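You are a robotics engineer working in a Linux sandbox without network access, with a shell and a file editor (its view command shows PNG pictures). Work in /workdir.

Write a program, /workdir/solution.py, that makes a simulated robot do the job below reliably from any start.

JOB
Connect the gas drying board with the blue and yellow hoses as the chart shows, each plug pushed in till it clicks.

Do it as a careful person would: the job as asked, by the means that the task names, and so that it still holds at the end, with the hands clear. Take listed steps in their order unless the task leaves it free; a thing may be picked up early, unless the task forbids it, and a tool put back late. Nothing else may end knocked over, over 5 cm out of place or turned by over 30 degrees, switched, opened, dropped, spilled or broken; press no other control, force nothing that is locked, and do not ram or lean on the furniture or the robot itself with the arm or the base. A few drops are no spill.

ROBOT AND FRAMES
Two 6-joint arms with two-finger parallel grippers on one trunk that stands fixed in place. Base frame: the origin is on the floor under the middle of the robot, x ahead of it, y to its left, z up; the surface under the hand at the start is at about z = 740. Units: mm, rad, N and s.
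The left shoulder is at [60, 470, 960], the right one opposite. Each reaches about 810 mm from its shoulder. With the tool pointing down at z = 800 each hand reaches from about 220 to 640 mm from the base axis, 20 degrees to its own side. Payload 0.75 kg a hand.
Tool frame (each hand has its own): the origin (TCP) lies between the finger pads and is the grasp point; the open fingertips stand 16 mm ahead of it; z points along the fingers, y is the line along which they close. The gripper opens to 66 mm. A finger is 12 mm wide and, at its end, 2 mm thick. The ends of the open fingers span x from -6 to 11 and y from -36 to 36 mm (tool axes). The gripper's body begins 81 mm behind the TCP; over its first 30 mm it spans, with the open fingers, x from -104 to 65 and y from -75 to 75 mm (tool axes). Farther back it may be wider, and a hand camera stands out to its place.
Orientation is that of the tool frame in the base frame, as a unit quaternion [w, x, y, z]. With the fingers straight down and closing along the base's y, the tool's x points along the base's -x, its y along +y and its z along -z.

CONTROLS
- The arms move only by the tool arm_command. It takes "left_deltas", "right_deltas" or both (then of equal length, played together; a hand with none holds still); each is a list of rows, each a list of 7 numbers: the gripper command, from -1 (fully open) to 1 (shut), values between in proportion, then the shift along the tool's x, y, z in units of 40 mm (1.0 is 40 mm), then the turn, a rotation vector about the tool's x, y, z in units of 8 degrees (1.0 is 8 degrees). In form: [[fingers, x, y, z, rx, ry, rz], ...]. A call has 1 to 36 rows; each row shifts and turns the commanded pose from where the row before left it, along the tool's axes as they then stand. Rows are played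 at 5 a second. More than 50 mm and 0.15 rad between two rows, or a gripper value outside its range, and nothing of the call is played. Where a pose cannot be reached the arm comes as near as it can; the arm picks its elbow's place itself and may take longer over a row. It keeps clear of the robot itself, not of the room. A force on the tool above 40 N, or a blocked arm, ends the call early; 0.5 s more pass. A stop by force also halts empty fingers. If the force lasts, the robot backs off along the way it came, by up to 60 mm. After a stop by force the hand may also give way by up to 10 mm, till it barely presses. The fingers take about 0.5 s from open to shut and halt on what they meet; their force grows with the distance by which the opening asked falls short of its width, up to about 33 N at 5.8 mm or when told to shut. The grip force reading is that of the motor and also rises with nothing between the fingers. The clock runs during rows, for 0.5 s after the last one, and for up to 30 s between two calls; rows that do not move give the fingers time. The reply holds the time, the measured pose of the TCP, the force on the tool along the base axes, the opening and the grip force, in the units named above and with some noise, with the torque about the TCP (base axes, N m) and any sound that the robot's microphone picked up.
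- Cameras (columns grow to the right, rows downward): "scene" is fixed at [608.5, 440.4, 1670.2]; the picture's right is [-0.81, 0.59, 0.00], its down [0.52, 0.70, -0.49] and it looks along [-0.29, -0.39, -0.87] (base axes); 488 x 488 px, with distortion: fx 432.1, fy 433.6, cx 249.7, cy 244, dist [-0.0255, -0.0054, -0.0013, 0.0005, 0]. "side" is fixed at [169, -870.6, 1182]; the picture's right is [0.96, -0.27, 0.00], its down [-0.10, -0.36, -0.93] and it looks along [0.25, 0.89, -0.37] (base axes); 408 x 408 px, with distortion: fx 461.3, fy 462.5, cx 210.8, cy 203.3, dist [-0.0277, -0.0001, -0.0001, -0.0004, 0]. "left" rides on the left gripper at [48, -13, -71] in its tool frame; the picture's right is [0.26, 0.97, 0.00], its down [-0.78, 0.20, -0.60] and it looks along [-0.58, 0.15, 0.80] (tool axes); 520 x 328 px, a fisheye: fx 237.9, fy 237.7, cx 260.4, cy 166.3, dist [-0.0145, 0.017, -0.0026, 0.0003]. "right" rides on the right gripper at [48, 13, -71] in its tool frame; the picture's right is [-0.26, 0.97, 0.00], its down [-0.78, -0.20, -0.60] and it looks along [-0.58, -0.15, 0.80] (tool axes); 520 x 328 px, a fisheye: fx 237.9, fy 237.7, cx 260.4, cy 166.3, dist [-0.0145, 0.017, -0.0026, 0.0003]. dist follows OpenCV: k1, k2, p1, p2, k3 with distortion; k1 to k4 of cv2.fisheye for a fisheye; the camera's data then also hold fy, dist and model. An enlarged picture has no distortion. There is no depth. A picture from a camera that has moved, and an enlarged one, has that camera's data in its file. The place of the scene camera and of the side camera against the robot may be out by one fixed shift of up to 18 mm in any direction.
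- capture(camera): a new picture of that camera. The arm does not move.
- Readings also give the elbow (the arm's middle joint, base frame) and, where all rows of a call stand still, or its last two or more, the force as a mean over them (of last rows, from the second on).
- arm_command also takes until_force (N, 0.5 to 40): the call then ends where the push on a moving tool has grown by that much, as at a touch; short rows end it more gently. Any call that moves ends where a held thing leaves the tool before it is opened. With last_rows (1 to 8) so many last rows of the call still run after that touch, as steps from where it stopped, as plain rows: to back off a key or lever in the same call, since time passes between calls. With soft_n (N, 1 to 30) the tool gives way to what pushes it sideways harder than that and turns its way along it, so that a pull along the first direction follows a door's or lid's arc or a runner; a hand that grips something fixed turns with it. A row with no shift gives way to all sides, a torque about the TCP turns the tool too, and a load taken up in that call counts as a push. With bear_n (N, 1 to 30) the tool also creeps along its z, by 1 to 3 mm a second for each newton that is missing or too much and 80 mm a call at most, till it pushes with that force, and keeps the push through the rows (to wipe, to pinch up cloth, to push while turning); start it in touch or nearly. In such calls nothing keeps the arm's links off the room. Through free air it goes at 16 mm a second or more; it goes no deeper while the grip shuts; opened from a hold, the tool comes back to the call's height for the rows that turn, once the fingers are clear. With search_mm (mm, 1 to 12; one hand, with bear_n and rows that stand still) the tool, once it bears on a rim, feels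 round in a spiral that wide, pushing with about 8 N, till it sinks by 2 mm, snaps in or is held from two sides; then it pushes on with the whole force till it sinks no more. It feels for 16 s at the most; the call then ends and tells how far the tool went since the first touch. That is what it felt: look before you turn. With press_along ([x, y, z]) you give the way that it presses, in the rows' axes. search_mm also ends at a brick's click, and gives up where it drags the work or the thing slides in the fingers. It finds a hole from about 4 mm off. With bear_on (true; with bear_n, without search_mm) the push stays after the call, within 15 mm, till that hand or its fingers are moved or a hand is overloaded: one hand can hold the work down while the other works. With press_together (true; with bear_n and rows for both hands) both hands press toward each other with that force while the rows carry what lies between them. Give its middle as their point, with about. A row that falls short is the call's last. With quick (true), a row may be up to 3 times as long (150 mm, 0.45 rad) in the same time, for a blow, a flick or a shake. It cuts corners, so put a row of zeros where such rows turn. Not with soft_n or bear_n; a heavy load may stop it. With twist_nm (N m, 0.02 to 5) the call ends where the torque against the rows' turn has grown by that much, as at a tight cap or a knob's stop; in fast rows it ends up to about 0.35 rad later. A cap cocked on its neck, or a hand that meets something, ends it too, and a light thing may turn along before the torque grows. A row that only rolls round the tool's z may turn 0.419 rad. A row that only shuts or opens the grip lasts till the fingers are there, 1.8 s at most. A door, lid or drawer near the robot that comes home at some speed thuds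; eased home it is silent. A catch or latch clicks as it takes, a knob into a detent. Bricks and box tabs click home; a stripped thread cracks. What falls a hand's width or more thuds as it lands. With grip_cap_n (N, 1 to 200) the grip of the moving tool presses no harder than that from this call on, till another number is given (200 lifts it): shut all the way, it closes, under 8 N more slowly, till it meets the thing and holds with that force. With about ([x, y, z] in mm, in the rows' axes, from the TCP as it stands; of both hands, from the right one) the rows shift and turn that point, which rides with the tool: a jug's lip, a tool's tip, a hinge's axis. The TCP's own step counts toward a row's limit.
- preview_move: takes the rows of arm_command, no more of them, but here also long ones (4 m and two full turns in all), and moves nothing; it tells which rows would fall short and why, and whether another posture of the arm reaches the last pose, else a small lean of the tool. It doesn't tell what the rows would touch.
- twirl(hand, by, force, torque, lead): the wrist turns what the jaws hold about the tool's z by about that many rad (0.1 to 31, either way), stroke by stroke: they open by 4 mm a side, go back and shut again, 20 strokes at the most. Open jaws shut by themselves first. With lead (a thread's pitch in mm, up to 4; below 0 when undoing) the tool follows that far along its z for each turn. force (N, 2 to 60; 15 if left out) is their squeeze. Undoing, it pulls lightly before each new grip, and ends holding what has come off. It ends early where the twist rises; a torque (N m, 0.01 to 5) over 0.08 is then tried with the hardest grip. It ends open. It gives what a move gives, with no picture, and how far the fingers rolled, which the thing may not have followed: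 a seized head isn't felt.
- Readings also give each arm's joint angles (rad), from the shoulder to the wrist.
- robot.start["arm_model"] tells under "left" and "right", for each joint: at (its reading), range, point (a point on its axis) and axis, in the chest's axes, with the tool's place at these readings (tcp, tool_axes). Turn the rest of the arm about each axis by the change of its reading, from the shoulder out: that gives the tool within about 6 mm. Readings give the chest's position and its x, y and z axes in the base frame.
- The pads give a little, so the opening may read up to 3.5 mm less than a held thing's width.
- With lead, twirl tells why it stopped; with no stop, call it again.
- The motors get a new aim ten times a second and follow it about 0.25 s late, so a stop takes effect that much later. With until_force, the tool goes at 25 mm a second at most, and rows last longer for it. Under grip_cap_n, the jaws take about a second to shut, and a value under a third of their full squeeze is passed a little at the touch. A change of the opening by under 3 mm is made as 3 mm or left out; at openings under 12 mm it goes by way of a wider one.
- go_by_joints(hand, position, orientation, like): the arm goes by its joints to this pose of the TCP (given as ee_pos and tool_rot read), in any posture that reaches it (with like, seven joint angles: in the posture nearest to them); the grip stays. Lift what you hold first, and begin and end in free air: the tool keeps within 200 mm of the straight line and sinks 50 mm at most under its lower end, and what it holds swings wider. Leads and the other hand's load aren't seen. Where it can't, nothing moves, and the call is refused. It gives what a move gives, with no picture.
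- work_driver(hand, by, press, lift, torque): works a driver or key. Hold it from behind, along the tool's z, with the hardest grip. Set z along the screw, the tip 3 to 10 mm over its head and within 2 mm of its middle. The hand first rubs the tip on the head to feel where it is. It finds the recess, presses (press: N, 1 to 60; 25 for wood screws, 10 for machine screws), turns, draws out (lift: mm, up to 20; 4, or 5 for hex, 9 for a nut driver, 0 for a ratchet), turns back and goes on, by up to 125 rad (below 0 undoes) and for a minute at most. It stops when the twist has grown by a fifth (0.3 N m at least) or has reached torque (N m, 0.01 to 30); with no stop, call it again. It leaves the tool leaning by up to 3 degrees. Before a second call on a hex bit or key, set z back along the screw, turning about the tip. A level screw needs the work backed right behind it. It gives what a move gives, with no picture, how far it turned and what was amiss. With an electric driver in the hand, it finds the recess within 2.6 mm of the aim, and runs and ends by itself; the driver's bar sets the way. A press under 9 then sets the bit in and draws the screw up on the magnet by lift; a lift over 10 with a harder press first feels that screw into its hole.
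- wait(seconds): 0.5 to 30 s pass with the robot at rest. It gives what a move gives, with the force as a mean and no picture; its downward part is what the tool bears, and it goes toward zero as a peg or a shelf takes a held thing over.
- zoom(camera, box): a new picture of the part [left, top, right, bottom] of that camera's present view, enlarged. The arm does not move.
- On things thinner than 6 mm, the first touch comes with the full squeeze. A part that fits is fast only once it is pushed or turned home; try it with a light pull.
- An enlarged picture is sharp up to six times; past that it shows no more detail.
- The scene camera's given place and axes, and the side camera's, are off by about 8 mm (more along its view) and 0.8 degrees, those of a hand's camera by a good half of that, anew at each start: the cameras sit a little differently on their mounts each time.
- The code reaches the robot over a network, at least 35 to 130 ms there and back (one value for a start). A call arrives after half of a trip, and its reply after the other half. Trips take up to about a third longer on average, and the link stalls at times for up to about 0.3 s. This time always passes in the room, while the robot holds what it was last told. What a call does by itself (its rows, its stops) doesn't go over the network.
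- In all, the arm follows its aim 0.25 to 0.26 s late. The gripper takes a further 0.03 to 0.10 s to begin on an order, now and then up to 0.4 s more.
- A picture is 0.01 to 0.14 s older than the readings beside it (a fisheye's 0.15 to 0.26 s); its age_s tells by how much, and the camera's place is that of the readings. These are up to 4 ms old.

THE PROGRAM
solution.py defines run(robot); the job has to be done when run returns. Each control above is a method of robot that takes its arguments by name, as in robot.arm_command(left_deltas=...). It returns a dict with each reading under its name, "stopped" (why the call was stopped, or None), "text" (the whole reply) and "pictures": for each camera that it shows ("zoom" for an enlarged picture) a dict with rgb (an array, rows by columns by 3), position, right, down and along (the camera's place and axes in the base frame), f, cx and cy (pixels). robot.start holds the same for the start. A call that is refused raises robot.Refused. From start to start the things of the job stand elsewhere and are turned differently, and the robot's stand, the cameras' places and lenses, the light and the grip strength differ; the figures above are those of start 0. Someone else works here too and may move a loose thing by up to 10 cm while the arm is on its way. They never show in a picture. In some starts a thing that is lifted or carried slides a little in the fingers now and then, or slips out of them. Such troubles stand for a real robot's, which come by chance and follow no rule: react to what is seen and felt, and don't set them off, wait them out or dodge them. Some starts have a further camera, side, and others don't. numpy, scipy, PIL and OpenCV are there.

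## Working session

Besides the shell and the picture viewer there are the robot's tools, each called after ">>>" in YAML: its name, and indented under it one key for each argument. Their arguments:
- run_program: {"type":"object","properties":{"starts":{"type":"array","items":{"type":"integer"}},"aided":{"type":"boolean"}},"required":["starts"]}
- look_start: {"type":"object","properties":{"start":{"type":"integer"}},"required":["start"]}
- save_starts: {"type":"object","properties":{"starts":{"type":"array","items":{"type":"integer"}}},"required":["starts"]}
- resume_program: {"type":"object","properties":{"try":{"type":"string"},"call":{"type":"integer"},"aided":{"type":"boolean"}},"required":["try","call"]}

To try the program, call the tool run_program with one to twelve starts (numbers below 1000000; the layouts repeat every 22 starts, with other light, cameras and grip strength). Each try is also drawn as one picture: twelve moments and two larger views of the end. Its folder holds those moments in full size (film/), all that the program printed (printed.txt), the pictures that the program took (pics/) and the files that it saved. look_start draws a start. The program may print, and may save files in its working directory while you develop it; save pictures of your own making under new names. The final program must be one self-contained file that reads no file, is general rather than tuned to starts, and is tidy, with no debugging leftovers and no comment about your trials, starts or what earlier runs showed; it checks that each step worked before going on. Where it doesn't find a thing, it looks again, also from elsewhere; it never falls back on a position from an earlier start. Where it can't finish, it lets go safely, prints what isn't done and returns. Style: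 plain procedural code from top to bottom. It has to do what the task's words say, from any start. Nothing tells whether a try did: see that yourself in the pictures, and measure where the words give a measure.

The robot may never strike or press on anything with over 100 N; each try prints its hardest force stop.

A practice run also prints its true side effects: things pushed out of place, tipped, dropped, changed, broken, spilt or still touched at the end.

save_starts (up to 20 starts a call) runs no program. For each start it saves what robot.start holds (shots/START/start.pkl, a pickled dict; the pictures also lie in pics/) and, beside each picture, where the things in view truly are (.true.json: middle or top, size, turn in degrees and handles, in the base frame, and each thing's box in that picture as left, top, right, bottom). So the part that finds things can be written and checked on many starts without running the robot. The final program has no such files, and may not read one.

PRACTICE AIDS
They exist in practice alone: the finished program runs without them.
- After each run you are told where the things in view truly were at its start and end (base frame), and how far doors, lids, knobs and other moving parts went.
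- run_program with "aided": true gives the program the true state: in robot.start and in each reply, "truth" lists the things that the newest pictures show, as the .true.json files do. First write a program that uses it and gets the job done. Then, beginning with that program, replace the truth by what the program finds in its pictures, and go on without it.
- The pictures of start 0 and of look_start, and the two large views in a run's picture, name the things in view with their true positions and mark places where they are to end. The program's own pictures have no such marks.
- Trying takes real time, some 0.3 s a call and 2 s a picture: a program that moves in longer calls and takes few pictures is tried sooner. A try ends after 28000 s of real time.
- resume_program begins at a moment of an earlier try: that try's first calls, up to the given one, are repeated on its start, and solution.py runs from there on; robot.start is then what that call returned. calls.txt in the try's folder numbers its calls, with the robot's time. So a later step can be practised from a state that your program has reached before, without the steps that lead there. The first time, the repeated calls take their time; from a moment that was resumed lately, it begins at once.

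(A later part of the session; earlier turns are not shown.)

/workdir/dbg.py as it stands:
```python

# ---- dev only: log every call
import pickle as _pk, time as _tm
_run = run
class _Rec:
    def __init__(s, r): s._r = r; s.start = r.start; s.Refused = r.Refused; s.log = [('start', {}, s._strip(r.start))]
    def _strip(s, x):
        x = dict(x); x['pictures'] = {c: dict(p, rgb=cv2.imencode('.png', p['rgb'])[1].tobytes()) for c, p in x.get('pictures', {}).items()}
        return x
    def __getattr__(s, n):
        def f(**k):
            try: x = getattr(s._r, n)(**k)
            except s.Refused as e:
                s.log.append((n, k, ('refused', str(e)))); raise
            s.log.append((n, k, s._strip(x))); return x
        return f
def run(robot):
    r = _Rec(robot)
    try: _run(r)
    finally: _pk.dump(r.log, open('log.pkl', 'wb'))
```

```bash
cd /workdir && ls && wc -l src/*.py e9.py dbg.py lg.py && cat src/00_head.py src/10_arm.py
```

```text
a1.py
dbg.py
dev.py
e1.py
e2.py
e3.py
e4.py
e5.py
e6.py
e7.py
e8.py
e9.py
geo.py
kin.py
lg.py
mont.py
pics
runs
shots
solution.py
src
start0
t1.py
t2.py
t3.py
t4.py
t5.py
t6.py
t7.py
t8.py
t9.py
v
   25 src/00_head.py
  329 src/10_arm.py
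  224 src/20_vision.py
  107 src/30_board.py
   71 src/35_calib.py
   82 src/40_plug.py
   62 src/50_room.py
   45 src/60_survey.py
   62 src/70_pick.py
   28 e9.py
   20 dbg.py
   44 lg.py
 1099 total
"""Connect the gas drying board with its seven hoses.

Units are mm, rad and N, in the robot's base frame unless a name says otherwise.
"""

import itertools

import cv2
import numpy as np
from scipy import ndimage
from scipy.optimize import least_squares, nnls
from scipy.spatial.transform import Rotation

HANDS = ("left", "right")
SIDE = {"left": 1, "right": -1}
OTHER = {"left": "right", "right": "left"}
UP = np.array([0.0, 0.0, 1.0])
DEG = np.pi / 180
TABLE_Z = 740.0
JOINTS = [0, 1, 3, 4, 5, 6]
FULL_OPENING = 66.0

ARM = {}
WORLD = {}


# ---------------------------------------------------------------- geometry


def unit(v):
    v = np.asarray(v, float)
    return v / np.maximum(np.linalg.norm(v, axis=-1, keepdims=True), 1e-12)


def turn(rotvec):
    return cv2.Rodrigues(np.asarray(rotvec, float))[0]


def rotvec_of(frame):
    return Rotation.from_matrix(frame).as_rotvec()


def about_z(angle):
    c, s = np.cos(angle), np.sin(angle)
    return np.array([[c, -s, 0], [s, c, 0], [0, 0, 1]])


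def about_y(angle):
    c, s = np.cos(angle), np.sin(angle)
    return np.array([[c, 0, s], [0, 1, 0], [-s, 0, c]])


def heading(azimuth):
    return np.array([np.cos(azimuth), np.sin(azimuth), 0.0])


def azimuth_of(v):
    return np.arctan2(v[1], v[0])


def angle_between(a, b):
    return np.arccos(np.clip(unit(a) @ unit(b), -1, 1))


def tool_frame(azimuth, tilt):
    """Fingers leaning from straight down toward the azimuth; a positive tilt has the camera below."""
    return about_z(azimuth) @ about_y(np.pi - tilt)


# ---------------------------------------------------------------- kinematics


def picture_axes(picture):
    u, _, v = np.linalg.svd(np.array([picture["right"], picture["down"], picture["along"]]).T)
    return u @ v


def read_arms(robot):
    start = robot.start
    for hand in HANDS:
        model = start["arm_model"][hand]
        points, at = np.array(model["point"]), np.array(model["at"])[JOINTS]
        sense = np.sign(model["axis"][0][2])
        upper = points[3] - points[1]
        ARM[hand] = {
            "shoulder": points[1] + np.round(start["chest position"]),
            "sense": sense,
            "upper": np.linalg.norm(upper),
            "crank": np.arctan2(upper @ heading(sense * at[0]), upper[2]) - at[1],
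            "fore": np.linalg.norm(points[5] - points[3]),
            "tool": np.linalg.norm(model["tcp"] - points[5]),
            "limits": np.array(model["range"])[JOINTS],
            "errors": np.zeros(len(ERROR_SPREAD)),
            "command": at,
            "grip": -1.0,
        }
        position, frame = forward(hand, at)
        picture = start["pictures"][hand]
        ARM[hand]["mount"] = frame.T @ (picture["position"] - position), frame.T @ picture_axes(picture)
        ARM[hand]["seat"] = ARM[hand]["mount"]
    take_readings(start)
    for hand in HANDS:
        ARM[hand]["lens"] = make_view(hand, start["pictures"][hand])


def chain(hand, q):
    """Elbow, wrist, the forearm's frame and the tool's frame at these joint angles."""
    arm = ARM[hand]
    plane = about_z(arm["sense"] * q[0])
    elbow = arm["shoulder"] + arm["upper"] * (plane @ about_y(q[1] + arm["crank"]))[:, 2]
    fore = plane @ about_y(q[1] + q[2])
    frame = fore @ about_z(arm["sense"] * q[3]) @ about_y(q[4]) @ about_z(arm["sense"] * q[5])
    return elbow, elbow + arm["fore"] * fore[:, 2], fore, frame


def forward(hand, q):
    _, wrist, _, frame = chain(hand, q)
    return wrist + ARM[hand]["tool"] * frame[:, 2], frame


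def arm_angles(hand, wrist):
    """The first three joint angles for this place of the wrist, or None out of reach."""
    arm = ARM[hand]
    reach, upper, fore = wrist - arm["shoulder"], arm["upper"], arm["fore"]
    cosine = (reach @ reach - upper ** 2 - fore ** 2) / (2 * upper * fore)
    if abs(cosine) > 1:
        return None
    bend = np.arccos(cosine)
    lean = np.arctan2(np.hypot(reach[0], reach[1]), reach[2])
    lean -= np.arctan2(fore * np.sin(bend), upper + fore * cosine)
    return np.array([arm["sense"] * azimuth_of(reach), lean - arm["crank"], bend + arm["crank"]])


def inverse(hand, position, frame):
    """Joint angles, with the wrist bent forward, for a pose of the tool, or None out of reach."""
    arm = ARM[hand]
    first = arm_angles(hand, position - arm["tool"] * frame[:, 2])
    if first is None:
        return None
    m = (about_z(arm["sense"] * first[0]) @ about_y(first[1] + first[2])).T @ frame
    q = np.r_[first, arm["sense"] * np.arctan2(m[1, 2], m[0, 2]), np.arccos(np.clip(m[2, 2], -1, 1)),
              arm["sense"] * np.arctan2(m[2, 1], -m[2, 0])]
    inside = (q > arm["limits"][:, 0] + 0.08) & (q < arm["limits"][:, 1] - 0.08)
    return q if inside.all() else None


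# What the readings don't tell: each joint's zero, its sag under gravity, and the camera's seat.
ERROR_SPREAD = np.r_[0.02, 0.012, 0.012, 0.05, 0.03, 0.06, np.full(5, 0.001), np.full(3, 0.7), np.full(3, 0.006)]


def joint_lines(hand, q):
    """Each joint's axis, and a point on it."""
    arm = ARM[hand]
    elbow, wrist, fore, frame = chain(hand, q)
    pitch = (fore @ about_z(arm["sense"] * q[3]))[:, 1]
    axes = [arm["sense"] * UP, fore[:, 1], fore[:, 1], arm["sense"] * fore[:, 2], pitch, arm["sense"] * frame[:, 2]]
    return np.array(axes), np.array([arm["shoulder"], arm["shoulder"], elbow, wrist, wrist, wrist])


def gravity_load(hand, q):
    """Roughly the torque (N m) with which the arm's weight turns each joint."""
    axes, points = joint_lines(hand, q)
    frame = chain(hand, q)[3]
    masses = np.array([(points[1] + points[2]) / 2, (points[2] + points[3]) / 2, points[3] + frame @ HAND_MASS])
    carried = np.array([[0, 0, 0], [8, 7, 10], [0, 7, 10], [0, 0, 10], [0, 0, 10], [0, 0, 10]]) / 1000
    arms = carried @ masses - carried.sum(axis=1)[:, None] * points
    return axes[:, 1] * arms[:, 0] - axes[:, 0] * arms[:, 1]


HAND_MASS = np.array([-12.0, 0, 90])


def true_angles(hand, q, errors=None):
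    errors = ARM[hand]["errors"] if errors is None else errors
    return q + errors[:6] + np.r_[0, errors[6:11]] * gravity_load(hand, q)


def true_mount(hand, errors=None):
    errors = ARM[hand]["errors"] if errors is None else errors
    return compose(ARM[hand]["seat"], nudge(errors[11:17]))


def read_angles(hand, q):
    """What the joints read when they truly stand at q."""
    guess = q
    for _ in range(3):
        guess = guess + q - true_angles(hand, guess)
    return guess


def take_readings(reply):
    for hand in HANDS:
        if hand + "_joint angles" in reply:
            ARM[hand]["read"] = np.array(reply[hand + "_joint angles"])[JOINTS]
            ARM[hand]["width"] = reply[hand + "_width"]
            ARM[hand]["force"] = np.array(reply.get(hand + "_mean force", reply[hand + "_wrist_force"]))
    return reply


def angles_now(hand):
    return true_angles(hand, ARM[hand]["read"])


def pose_now(hand):
    return forward(hand, angles_now(hand))


# ---------------------------------------------------------------- motion


def rows_along(hand, path):
    """Rows of arm_command that take the commanded pose through these joint readings."""
    position, frame = forward(hand, ARM[hand]["command"])
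    rows = []
    for q in path:
        next_position, next_frame = forward(hand, q)
        shift = frame.T @ (next_position - position) / 40
        spin = rotvec_of(frame.T @ next_frame) / (8 * DEG)
        rows.append([ARM[hand]["grip"]] + shift.tolist() + spin.tolist())
        position, frame = next_position, next_frame
    return rows


def command_after(hand, path, reply):
    """The commanded joint angles once the rows along this path have been played or stopped."""
    if "commanded pose is now the measured" in reply["text"]:
        return ARM[hand]["read"]
    if not reply["stopped"]:
        return path[-1]
    way = np.vstack([np.linspace(a, b, 10) for a, b in zip([ARM[hand]["command"]] + path, path)])
    here = forward(hand, ARM[hand]["read"])[0]
    return min(way, key=lambda q: np.linalg.norm(forward(hand, q)[0] - here))


def play(robot, paths, rest=1, **options):
    """Play paths of commanded joint angles, of equal length for both hands; gives the last reply."""
    paths = {hand: list(path) + [path[-1]] * rest for hand, path in paths.items()}
    length = len(next(iter(paths.values())))
    for first in range(0, length, 36):
        rows = {hand + "_deltas": rows_along(hand, path[first:first + 36]) for hand, path in paths.items()}
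        reply = take_readings(robot.arm_command(**rows, **options))
        for hand, path in paths.items():
            ARM[hand]["command"] = command_after(hand, path[first:first + 36], reply)
        if reply["stopped"]:
            break
    return reply


def between(hand, start, goal, share):
    """Joint angles on the way: the tool's point goes straight and the wrist joints turn evenly."""
    q = start + share * (goal - start)
    position = (1 - share) * forward(hand, start)[0] + share * forward(hand, goal)[0]
    for _ in range(8):
        here, frame = forward(hand, q)
        miss = position - here
        if miss @ miss < 0.01:
            break
        slopes = np.array([forward(hand, q + 1e-4 * np.eye(6)[j])[0] - here for j in range(3)]).T / 1e-4
        q[:3] += np.linalg.solve(slopes.T @ slopes + 400 * np.eye(3), slopes.T @ miss)
    return q


def rows_needed(hand, path, speed):
    """How much longer than one row the largest step of this path is."""
    poses = [forward(hand, q) for q in path]
    shift = max(np.linalg.norm(a[0] - b[0]) for a, b in zip(poses, poses[1:]))
    spin = max(np.linalg.norm(rotvec_of(a[1].T @ b[1])) for a, b in zip(poses, poses[1:]))
    return max(shift / speed, spin / min(0.135, speed / 200), np.abs(np.diff(path, axis=0)).max() / 0.17)


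def leg(starts, goals, speed):
    """Paths of equal length from the starts to the goals, easing in and out."""
    count = 2
    while True:
        even = np.linspace(0, 1, count + 1)
        shares = 0.5 * even + 0.25 * (1 - np.cos(np.pi * even))
        paths = {hand: [between(hand, starts[hand], goals.get(hand, starts[hand]), s) for s in shares]
                 for hand in starts}
        excess = max(rows_needed(hand, path, speed) for hand, path in paths.items())
        if excess <= 1:
            return {hand: path[1:] for hand, path in paths.items()}
        count = int(np.ceil(count * excess))


def go(robot, *waypoints, speed=35, rest=1):
    """Move through waypoints, each a dict of true joint angles by hand."""
    hands = {hand for goals in waypoints for hand in goals}
    paths = {hand: [ARM[hand]["command"]] for hand in hands}
    for goals in waypoints:
        goals = {hand: read_angles(hand, q) for hand, q in goals.items()}
        for hand, path in leg({hand: paths[hand][-1] for hand in hands}, goals, speed).items():
            paths[hand] += path
    return play(robot, {hand: path[1:] for hand, path in paths.items()}, rest)


def set_opening(hand, width):
    ARM[hand]["grip"] = float(1 - 2 * width / FULL_OPENING)


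def grip(robot, hand, width):
    set_opening(hand, width)
    return play(robot, {hand: [ARM[hand]["command"]]}, rest=3)


# A joint that turns back first sticks for about twice this angle, so fine moves never turn one back.
STICKING = np.array([4, 11, 6, 7, 5, 7]) / 1000


def jacobian(hand, point):
    """How a point that rides with the tool shifts, and how the tool turns, with each joint."""
    axes, points = joint_lines(hand, angles_now(hand))
    return np.r_[np.cross(axes, point - points).T, axes.T]


def line_up(robot, hand, pose, direction, run_up=15.0):
    """Arrive at a pose with every joint turning the way it has to for going on in this direction."""
    goal = inverse(hand, *pose)
    stroke = goal - inverse(hand, pose[0] - run_up * direction, pose[1])
    ARM[hand]["way"] = np.where(stroke < 0, -1, 1)
    stroke = ARM[hand]["way"] * np.maximum(np.abs(stroke), 3 * STICKING)
    ahead = read_angles(hand, goal)
    start = leg({hand: ARM[hand]["command"]}, {hand: ahead - stroke}, 25)[hand]
    return play(robot, {hand: start + [ahead - share * stroke for share in (1, 0.65, 0.35, 0.12, 0)]})


def fine_step(hand, point, shift, spin, direction, strictness=0.4):
    """Joint steps, none of them backward, that shift a point; it matters less along the direction."""
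    weights = np.zeros((6, 6))
    weights[:3, :3] = np.eye(3) - (1 - strictness) * np.outer(direction, direction)
    weights[3:, 3:] = 25 * np.eye(3)
    slopes = weights @ jacobian(hand, point) * ARM[hand]["way"]
    return ARM[hand]["way"] * nnls(np.r_[slopes, 6 * np.eye(6)], np.r_[weights @ np.r_[shift, spin], np.zeros(6)])[0]


def steer(robot, hand, point, goal, frame, direction, tolerance):
    """Bring a point of the tool to a goal a little way on in the direction; gives how far off it ends."""
    for attempt in range(6):
        tool = pose_now(hand)
        shift = goal - apply(tool, point)
        aside = np.linalg.norm(shift - (shift @ direction) * direction)
        step = fine_step(hand, apply(tool, point), shift, rotvec_of(frame @ tool[1].T), direction)
        if attempt == 5 or (aside < tolerance and shift @ direction < 1.2) or np.abs(step).max() < 4e-4:
            return aside
        count = int(np.linalg.norm(shift) / 5) + 1
        play(robot, {hand: ARM[hand]["command"] + np.outer(np.arange(1, count + 1) / count, step)})


def feel(robot, hand, point, direction, distance, force):
    """Go on straight in the direction until the tool is pushed back; tells whether it was."""
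    step = fine_step(hand, apply(pose_now(hand), point), distance * direction, np.zeros(3), direction, 1)
    count = int(np.ceil(distance / 2))
    path = ARM[hand]["command"] + np.outer(np.arange(1, count + 1) / count, step)
    return bool(play(robot, {hand: path}, until_force=force)["stopped"])
```

```bash
cd /workdir && cat src/20_vision.py src/30_board.py src/35_calib.py
```

```text
# ---------------------------------------------------------------- pictures


def compose(*poses):
    position, frame = poses[0]
    for shift, spin in poses[1:]:
        position, frame = position + frame @ shift, frame @ spin
    return position, frame


def invert(pose):
    return -pose[1].T @ pose[0], pose[1].T


def apply(pose, points):
    return points @ pose[1].T + pose[0]


def nudge(change):
    """The pose for a shift (first three) and a small turn (last three)."""
    return np.asarray(change[:3], float), turn(change[3:6])


def make_view(hand, picture):
    rgb = picture["rgb"].astype(np.float32)
    smooth = cv2.GaussianBlur(rgb, (0, 0), 0.8)
    slopes = [cv2.Sobel(smooth, cv2.CV_32F, dx, 1 - dx, ksize=3) / 8 for dx in (1, 0)]
    tool = compose((picture["position"], picture_axes(picture)), invert(ARM[hand]["mount"]))
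    return {
        "hand": hand,
        "rgb": rgb,
        "slopes": slopes,
        "level": cv2.GaussianBlur(rgb, (0, 0), 2) + 24,
        "focal": np.array([picture["f"], picture.get("fy", picture["f"])]),
        "centre": np.array([picture["cx"], picture["cy"]]),
        "fisheye": picture["dist"] if picture.get("model") == "fisheye" else None,
        "read": ARM[hand]["read"],
        "finer": compose(invert(forward(hand, ARM[hand]["read"])), tool),
    }


def tool_of(view, errors=None):
    """Where the tool truly stood when the picture was taken."""
    return compose(forward(view["hand"], true_angles(view["hand"], view["read"], errors)), view["finer"])


def camera_of(view, errors=None):
    return compose(tool_of(view, errors), true_mount(view["hand"], errors))


def project(view, points):
    """Pixels of points that are given in the camera's axes."""
    flat = points[..., :2] / np.maximum(points[..., 2:], 1e-3)
    if view["fisheye"] is not None:
        across = np.maximum(np.linalg.norm(points[..., :2], axis=-1, keepdims=True), 1e-9)
        angle = np.arctan2(across, points[..., 2:])
        flat = points[..., :2] / across * angle * np.polyval(np.r_[1, view["fisheye"]][::-1], angle ** 2)
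    return flat * view["focal"] + view["centre"]


def in_picture(view, pixels, margin=2):
    height, width = view["rgb"].shape[:2]
    return ((pixels > margin) & (pixels < np.array([width, height]) - 1 - margin)).all(axis=-1)


def sample(image, pixels):
    """Values of the image at a two-dimensional array of pixels."""
    return cv2.remap(image, np.clip(pixels, -10, 10000).astype(np.float32), None, cv2.INTER_LINEAR)


def ramp(value, low, high):
    return np.clip((value - low) / (high - low), 0, 1)


def tints(rgb):
    """Red and blue against green, as logarithms."""
    level = np.log(rgb + 12)
    return level[..., 0] - level[..., 1], level[..., 2] - level[..., 1]


def look(robot, hand, point=None, half_angle=None):
    """A picture from the hand's camera: the whole view, or enlarged round a point in the camera's axes."""
    if point is None:
        return make_view(hand, robot.capture(camera=hand)["pictures"][hand])
    lens = ARM[hand]["lens"]
    middle, half = project(lens, point), half_angle * lens["focal"][0]
    size = np.array(lens["rgb"].shape[1::-1])
    middle = np.clip(middle, [half, 8], size - [half, 8])
    down = min(half, middle[1], size[1] - middle[1])
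    box = np.r_[middle - [half, down], middle + [half, down]].round().astype(int)
    return make_view(hand, robot.zoom(camera=hand, box=box.tolist())["pictures"]["zoom"])


# ---------------------------------------------------------------- fitting outlines to pictures


def stroke(start, end, step):
    """Points along a straight edge, each with the edge's direction."""
    start, end = np.asarray(start, float), np.asarray(end, float)
    count = max(1, int(np.linalg.norm(end - start) / step))
    shares = (np.arange(count)[:, None] + 0.5) / count
    return np.c_[start + shares * (end - start), np.tile(unit(end - start), (count, 1))]


def circle(height, radius, step):
    angles = np.linspace(0, 2 * np.pi, max(10, int(2 * np.pi * radius / step)), endpoint=False)
    c, s = np.cos(angles), np.sin(angles)
    return np.c_[radius * c, radius * s, height + 0 * c, -s, c, 0 * c]


def turned_outline(profile, rims, eye, step):
    """Edges seen from the eye of a round thing: its profile and its rims are (height, radius) pairs."""
    edges = [circle(height, radius, step) for height, radius in rims]
    for (z0, r0), (z1, r1) in zip(profile, profile[1:]):
        cosine = (r0 + (r1 - r0) / max(z1 - z0, 1e-6) * (eye[2] - z0)) / np.hypot(eye[0], eye[1])
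        if z1 - z0 > 0.8 and abs(cosine) < 1:
            for side in (-1, 1):
                out = heading(azimuth_of(eye) + side * np.arccos(cosine))
                edges.append(stroke(r0 * out + z0 * UP, r1 * out + z1 * UP, step))
    edges = np.vstack(edges)
    probes = edges[:, None, :3] + unit(eye - edges[:, :3])[:, None] * np.array([1, 2, 4, 7, 11, 16])[:, None]
    heights, radii = np.array(profile).T
    inside = np.hypot(probes[..., 0], probes[..., 1]) < np.interp(probes[..., 2], heights, radii, 0, 0) - 0.2
    return edges[~inside.any(axis=1)]


def block_outline(low, high, rounding, eye, step):
    """The outline of a block with rounded edges against what lies behind it, without its foot."""
    ends = np.array([low, high], float) + np.array([[rounding], [-rounding]])
    edges = [np.zeros((0, 6))]
    for along, i, j in itertools.product(range(3), (0, 1), (0, 1)):
        a, b = [axis for axis in range(3) if axis != along]
        facing = [(eye[axis] - ends[k, axis]) * (2 * k - 1) > rounding for axis, k in ((a, i), (b, j))]
        if facing[0] == facing[1] or (b == 2 and j == 0):
            continue
        pair = ends.copy()
        pair[:, a], pair[:, b] = ends[i, a], ends[j, b]
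        out = unit(np.cross(np.eye(3)[along], eye - pair[0]))
        out *= np.sign(out[a] * (2 * i - 1) + out[b] * (2 * j - 1))
        edges.append(stroke(pair[0] + rounding * out, pair[1] + rounding * out, step))
    return np.vstack(edges)


def moved(edges, pose):
    return np.c_[apply(pose, edges[:, :3]), edges[:, 3:6] @ pose[1].T]


def edge_pixels(view, edges):
    """Pixels of edge points in the camera's axes, and the directions across the edges there."""
    pixels = project(view, edges[:, :3])
    along = unit(project(view, edges[:, :3] + 0.1 * edges[:, 3:6]) - pixels)
    return pixels, np.c_[-along[:, 1], along[:, 0]]


def edge_strength(view, pixels, normals):
    """From 0 to 1: how clear an edge runs across these normals at these pixels, and its steepness."""
    gx, gy = [sample(slope, pixels) for slope in view["slopes"]]
    gain = 1 / np.square(np.maximum(sample(view["level"], pixels), 24))
    across = np.square(gx * normals[..., :1] + gy * normals[..., 1:])
    contrast = np.sqrt((across * gain).sum(axis=-1))
    agreement = np.square(contrast) / (((gx * gx + gy * gy) * gain).sum(axis=-1) + 1e-9)
    return agreement ** 4 * contrast / (contrast + 0.05), np.sqrt(across.sum(axis=-1))


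def find_edges(view, pixels, normals, reach):
    """For each point the offset along its normal of the likeliest edge, and how clear that is."""
    offsets = np.arange(-np.ceil(2 * reach) - 1, np.ceil(2 * reach) + 2) / 2
    places = pixels[:, None] + offsets[:, None] * normals[:, None]
    clear, steep = edge_strength(view, places, normals[:, None])
    peak = (steep[:, 1:-1] >= steep[:, :-2]) & (steep[:, 1:-1] > steep[:, 2:])
    merit = peak * clear[:, 1:-1] * steep[:, 1:-1] ** 0.4 * np.exp(-np.square(offsets[1:-1] / reach))
    rows, best = np.arange(len(pixels)), merit.argmax(axis=1) + 1
    before, at, after = steep[rows, best - 1], steep[rows, best], steep[rows, best + 1]
    finer = 0.25 * (after - before) / np.maximum(2 * at - before - after, 1e-6)
    return offsets[best] + np.clip(finer, -0.5, 0.5), clear[rows, best] * (merit.max(axis=1) > 0)


def fit_outline(views, outline, place, spread, reaches, start=None):
    """Fit the unknowns x of place(view, x), a thing's pose in the camera, to the edges in the views.

    Gives x, the information that the pictures hold on it, and the share of the outline that was found.
    """
    x = np.zeros(len(spread)) if start is None else np.array(start, float)
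    prior, steps = np.diag(1 / np.square(spread)), np.diag(spread) * 1e-3
    for reach in reaches:
        slopes, offsets, clear = [], [], []
        for view in views:
            pose = place(view, x)
            edges = outline(view, invert(pose)[0])
            pixels, normals = edge_pixels(view, moved(edges, pose))
            seen = in_picture(view, pixels, reach) & (apply(pose, edges[:, :3])[:, 2] > 20)
            if not seen.any():
                continue
            points, pixels, normals = edges[seen, :3], pixels[seen], normals[seen]
            shifts = [project(view, apply(place(view, x + step), points)) - pixels for step in steps]
            slopes.append((np.array(shifts) * normals).sum(axis=-1).T / np.diag(steps))
            offset, strength = find_edges(view, pixels, normals, reach)
            offsets.append(offset)
            clear.append(strength)
        if not slopes:
            return x, 0 * prior, 0.0
        slopes, offsets, clear = np.vstack(slopes), np.concatenate(offsets), np.concatenate(clear)
        change = np.zeros(len(x))
        for scale in reach * np.array([1.0, 0.6, 0.4, 0.3, 0.3]):
            near = 1 / np.square(1 + np.square((offsets - slopes @ change) / (1.5 * scale)))
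            weighted = slopes.T * (clear * near / (4 + scale ** 2))
            change = np.linalg.solve(weighted @ slopes + prior, weighted @ offsets - prior @ x)
        x = x + change
    return x, weighted @ slopes, float(np.mean((clear > 0.25) & (np.abs(offsets - slopes @ change) < 0.5 * reach)))


def best_shift(view, edges, reach):
    """The shift in pixels that lays these edges, in the camera's axes, best on the picture, and its score."""
    pixels, normals = edge_pixels(view, edges)
    seen = in_picture(view, pixels, -reach / 2) & (edges[:, 2] > 20)
    if seen.sum() < 8:
        return np.zeros(2), 0.0
    line = np.arange(-reach, reach + 0.1, 1.5)
    shifts = np.array(list(itertools.product(line, line)))
    clear = edge_strength(view, pixels[seen][:, None] + shifts, normals[seen][:, None])[0].mean(axis=0)
    best = np.argmax(clear * (1 - 0.15 * np.square(shifts / reach).sum(axis=1)))
    return shifts[best], float(clear[best])


# ---------------------------------------------------------------- the board

# Board axes: x toward the chart, y to the left, z up from the table, origin between the front sockets.
FRONT_TOP, REAR_TOP, REAR_ROW = 49.3, 104.1, 90.0
MODULES = {
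    "AIR": ((0.0, 135.0, FRONT_TOP), ("A", "B")),
    "METER": ((0.0, 45.0, FRONT_TOP), ("IN", "OUT")),
    "FILTER": ((0.0, -45.0, FRONT_TOP), ("IN", "OUT")),
    "OUTLET": ((0.0, -135.0, FRONT_TOP), ("OVEN", "CELL")),
    "SILICA": ((REAR_ROW, 100.0, REAR_TOP), ("IN", "OUT")),
    "CARBON": ((REAR_ROW, 0.0, REAR_TOP), ("IN", "OUT")),
    "SIEVE": ((REAR_ROW, -100.0, REAR_TOP), ("IN", "OUT")),
}
SOCKETS = {name + " " + port: np.array(top) + [0, side * 17.0, 0]
           for name, (top, ports) in MODULES.items() for port, side in zip(ports, (1, -1))}
RING = [(-8.3, 9.15), (-0.85, 9.15)]
RING_RIMS = [RING[1], (0.2, 3.42)]
TOWER = [(9.0, 27.6), (19.6, 27.6), (19.6, 23.05), (80.0, 23.05)]


def module_block(name):
    """The low and the high corner of a module's block."""
    x, y, z = MODULES[name][0]
    return np.array([[x - 39.9, y - 32.85, 9.0 if z < REAR_TOP else 80.0], [x + 15.7, y + 32.85, z - 8.3]])


def module_outline(name, eye):
    top, ports = MODULES[name]
    step = max(0.8, np.linalg.norm(eye - top) / 130)
    edges = [block_outline(*module_block(name), 2.8, eye, 2.5 * step)]
    if eye[2] > top[2] + 5:
        for socket in (SOCKETS[name + " " + port] for port in ports):
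            edges.append(moved(turned_outline(RING, RING_RIMS, eye - socket, step), (socket, np.eye(3))))
    if top[2] == REAR_TOP and eye[2] < REAR_TOP + 30:
        foot = np.array([top[0] - 12.2, top[1], 0])
        edges.append(moved(turned_outline(TOWER, TOWER[0:3:2], eye - foot, 3 * step), (foot, np.eye(3))))
    return np.vstack(edges)


def board_outline(view, eye):
    return np.vstack([module_outline(name, eye) for name in MODULES])


def top_view(view, height, xs, ys):
    """The picture laid flat on a level plane: rows along the base's x, columns along its y."""
    grid = np.stack(np.broadcast_arrays(xs[:, None], ys[None, :], height), axis=-1)
    return sample(view["rgb"], project(view, apply(invert(camera_of(view)), grid)))


def board_guesses(view):
    """Poses of the board at which the front modules' colours lie in their row, nearest to the robot first."""
    xs, ys = np.arange(220.0, 720, 3), np.arange(-420.0, 480, 3)
    red, blue = tints(top_view(view, TABLE_Z + FRONT_TOP - 8, xs, ys))
    colours = {
        "AIR": ramp(red, 0.6, 1.0) * ramp(blue, -0.5, -0.25),
        "METER": ramp(-red, 0.1, 0.3) * ramp(blue, -0.35, -0.2) * ramp(-blue, -0.3, -0.1),
        "FILTER": ramp(red, 0.1, 0.25) * ramp(blue, 0.1, 0.3),
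        "OUTLET": ramp(-red, 0.1, 0.3) * ramp(-blue, 0.2, 0.35),
    }
    colours = {name: cv2.GaussianBlur(map_.astype(np.float32), (0, 0), 5) for name, map_ in colours.items()}
    yaws, scores = np.arange(-45, 46, 2) * DEG, []
    for yaw in yaws:
        shifts = {name: about_z(yaw) @ (np.array(MODULES[name][0]) + [-14, 0, 0]) / 3 for name in colours}
        parts = [ndimage.shift(colours[name], -shifts[name][:2], order=1) for name in colours]
        scores.append(np.prod(np.array(parts) + 0.01, axis=0) ** 0.25)
    scores = np.array(scores)
    peaks = np.argwhere((scores == ndimage.maximum_filter(scores, (len(yaws), 25, 25))) & (scores > 0.15))
    return [(np.array([xs[i], ys[j], TABLE_Z]), about_z(yaws[k])) for k, i, j in sorted(peaks, key=lambda p: p[1])]


def match_modules(view, guess, spread, slack):
    """The nudge in the camera's axes that best agrees with where each module, taken by itself, is seen."""
    x = np.zeros(6)
    for reach_mm in (slack, max(0.35 * slack, 1.5)):
        pose = compose(nudge(x), guess)
        points, found, weights = [], [], []
        for name, (top, _) in MODULES.items():
            middle = apply(pose, np.array(top))
            if middle[2] > 30 and in_picture(view, project(view, middle), -20):
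                reach = np.clip(reach_mm * view["focal"][0] / np.linalg.norm(middle), 3, 45)
                shift, score = best_shift(view, moved(module_outline(name, invert(pose)[0]), pose), reach)
                points.append(top)
                found.append(project(view, middle) + shift)
                weights.append(ramp(score, 0.15, 0.4))
        if not points:
            break

        def misses(x):
            pixels = project(view, apply(compose(nudge(x), guess), np.array(points)))
            return np.r_[((pixels - found) * np.array(weights)[:, None]).ravel() / 1.5, x / spread]

        for scale in (10, 2):
            x = least_squares(misses, x, x_scale=spread, loss="cauchy", f_scale=scale).x
    return x


def fit_board(view, board, slack, lean):
    """The board's pose in the camera, where the camera may be out by slack (mm) and lean (rad).

    Gives that pose, the information on a nudge of it, and the share of the outline that was found.
    """
    guess, spread = compose(invert(camera_of(view)), board), np.repeat([slack, lean], 3)
    x, information, share = fit_outline([view], board_outline, lambda _, x: compose(nudge(x), guess), spread,
                                        (4, 3, 2.5, 2), match_modules(view, guess, spread, slack))
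    return compose(nudge(x), guess), information, share


# ---------------------------------------------------------------- calibrating the arms on the board


def board_at(place):
    return np.array([place[0], place[1], TABLE_Z]), about_z(place[2])


def sighting_miss(sighting, errors, place):
    shift, spin = compose(invert(camera_of(sighting, errors)), board_at(place), invert(sighting["board"]))
    return np.r_[shift, rotvec_of(spin)]


def calibrate(view, pose, information):
    """Add a sighting of the board, and fit both arms' errors and the board's place to all sightings."""
    hand, count = view["hand"], len(ERROR_SPREAD)
    spread = np.r_[ERROR_SPREAD, ERROR_SPREAD, 100, 100, 1]
    own = {"left": slice(0, count), "right": slice(count, -3)}
    x = np.r_[ARM["left"]["errors"], ARM["right"]["errors"], WORLD["place"]]
    noise = np.linalg.inv(information + np.diag(np.repeat([1e-4, 1.0], 3))) + np.diag(np.repeat([0.6, 0.003], 3) ** 2)
    new = {"hand": hand, "read": view["read"], "finer": view["finer"], "board": pose,
           "trust": np.linalg.cholesky(np.linalg.inv(noise)).T}
    WORLD["sightings"].append(new)

    def miss(sighting, x):
        return sighting["trust"] @ sighting_miss(sighting, x[own[sighting["hand"]]], x[-3:])

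    new["slopes"] = np.array([miss(new, x + step) - miss(new, x) for step in np.diag(spread) * 1e-4]).T * 1e4
    slopes = np.vstack([sighting["slopes"] for sighting in WORLD["sightings"]])
    prior = np.r_[np.ones(2 * count), np.zeros(3)]
    for scale in (100, 6, 4):
        misses = np.array([miss(sighting, x) for sighting in WORLD["sightings"]])
        weighted = slopes.T * np.repeat(1 / np.hypot(1, np.linalg.norm(misses, axis=1) / scale), 6)
        x = x - spread * np.linalg.solve(weighted @ slopes + np.diag(prior), weighted @ misses.ravel() + prior * x / spread)
    ARM["left"]["errors"], ARM["right"]["errors"], WORLD["place"] = x[own["left"]], x[own["right"]], x[-3:]
    WORLD["board"] = board_at(x[-3:])


FINGER = np.array([[-10.8, 2.5, -10.0], [-1.7, -0.1, 15.1], [8.2, 0.4, 16.8], [12.9, 13.8, -10.0]])


def seat_camera(view):
    """Find where the camera sits on its hand from the outline of the open fingers."""
    hand = view["hand"]
    corners = [(FINGER + [0, ARM[hand]["width"] / 2, 0]) * [1, side, 1] for side in (1, -1)]
    edges = np.vstack([stroke(a, b, 1.0)[1:-1] for finger in corners for a, b in zip(finger, finger[1:])])
    guess = invert(ARM[hand]["mount"])
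    shifts = np.array(list(itertools.product(np.arange(-8, 8.1, 1), np.arange(-8, 8.1, 1), range(-8, 9, 2))))
    pixels = project(view, apply(guess, edges[:, :3])[:, None] + shifts)
    normals = edge_pixels(view, moved(edges, guess))[1][:, None]
    dark = np.log(sample(view["level"], pixels).sum(axis=-1) + 1)
    outward = np.repeat([-1, 1], len(edges) // 2)[:, None, None] * normals
    step = np.log(sample(view["level"], pixels + 3 * outward).sum(axis=-1) + 1) - dark
    start = shifts[np.argmax((edge_strength(view, pixels, normals)[0] * (step > 0)).mean(axis=0))]
    x, _, share = fit_outline([view], lambda *_: edges, lambda _, x: compose((x, np.eye(3)), guess),
                              np.full(3, 6.0), (4, 3, 2, 2), start)
    if share > 0.5:
        ARM[hand]["seat"] = invert(compose((x, np.eye(3)), guess))
    return share > 0.5


def sight_board(view):
    """Measure the board in a picture and learn from it; gives its pose in the camera, or None."""
    count = sum(sighting["hand"] == view["hand"] for sighting in WORLD["sightings"])
    slack, lean = (28, 0.05) if count < 2 else (14, 0.025) if count < 4 else (6, 0.012)
    pose, information, share = fit_board(view, WORLD["board"], slack, lean)
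    if share < 0.35:
        return None
    calibrate(view, pose, information)
    return pose
```

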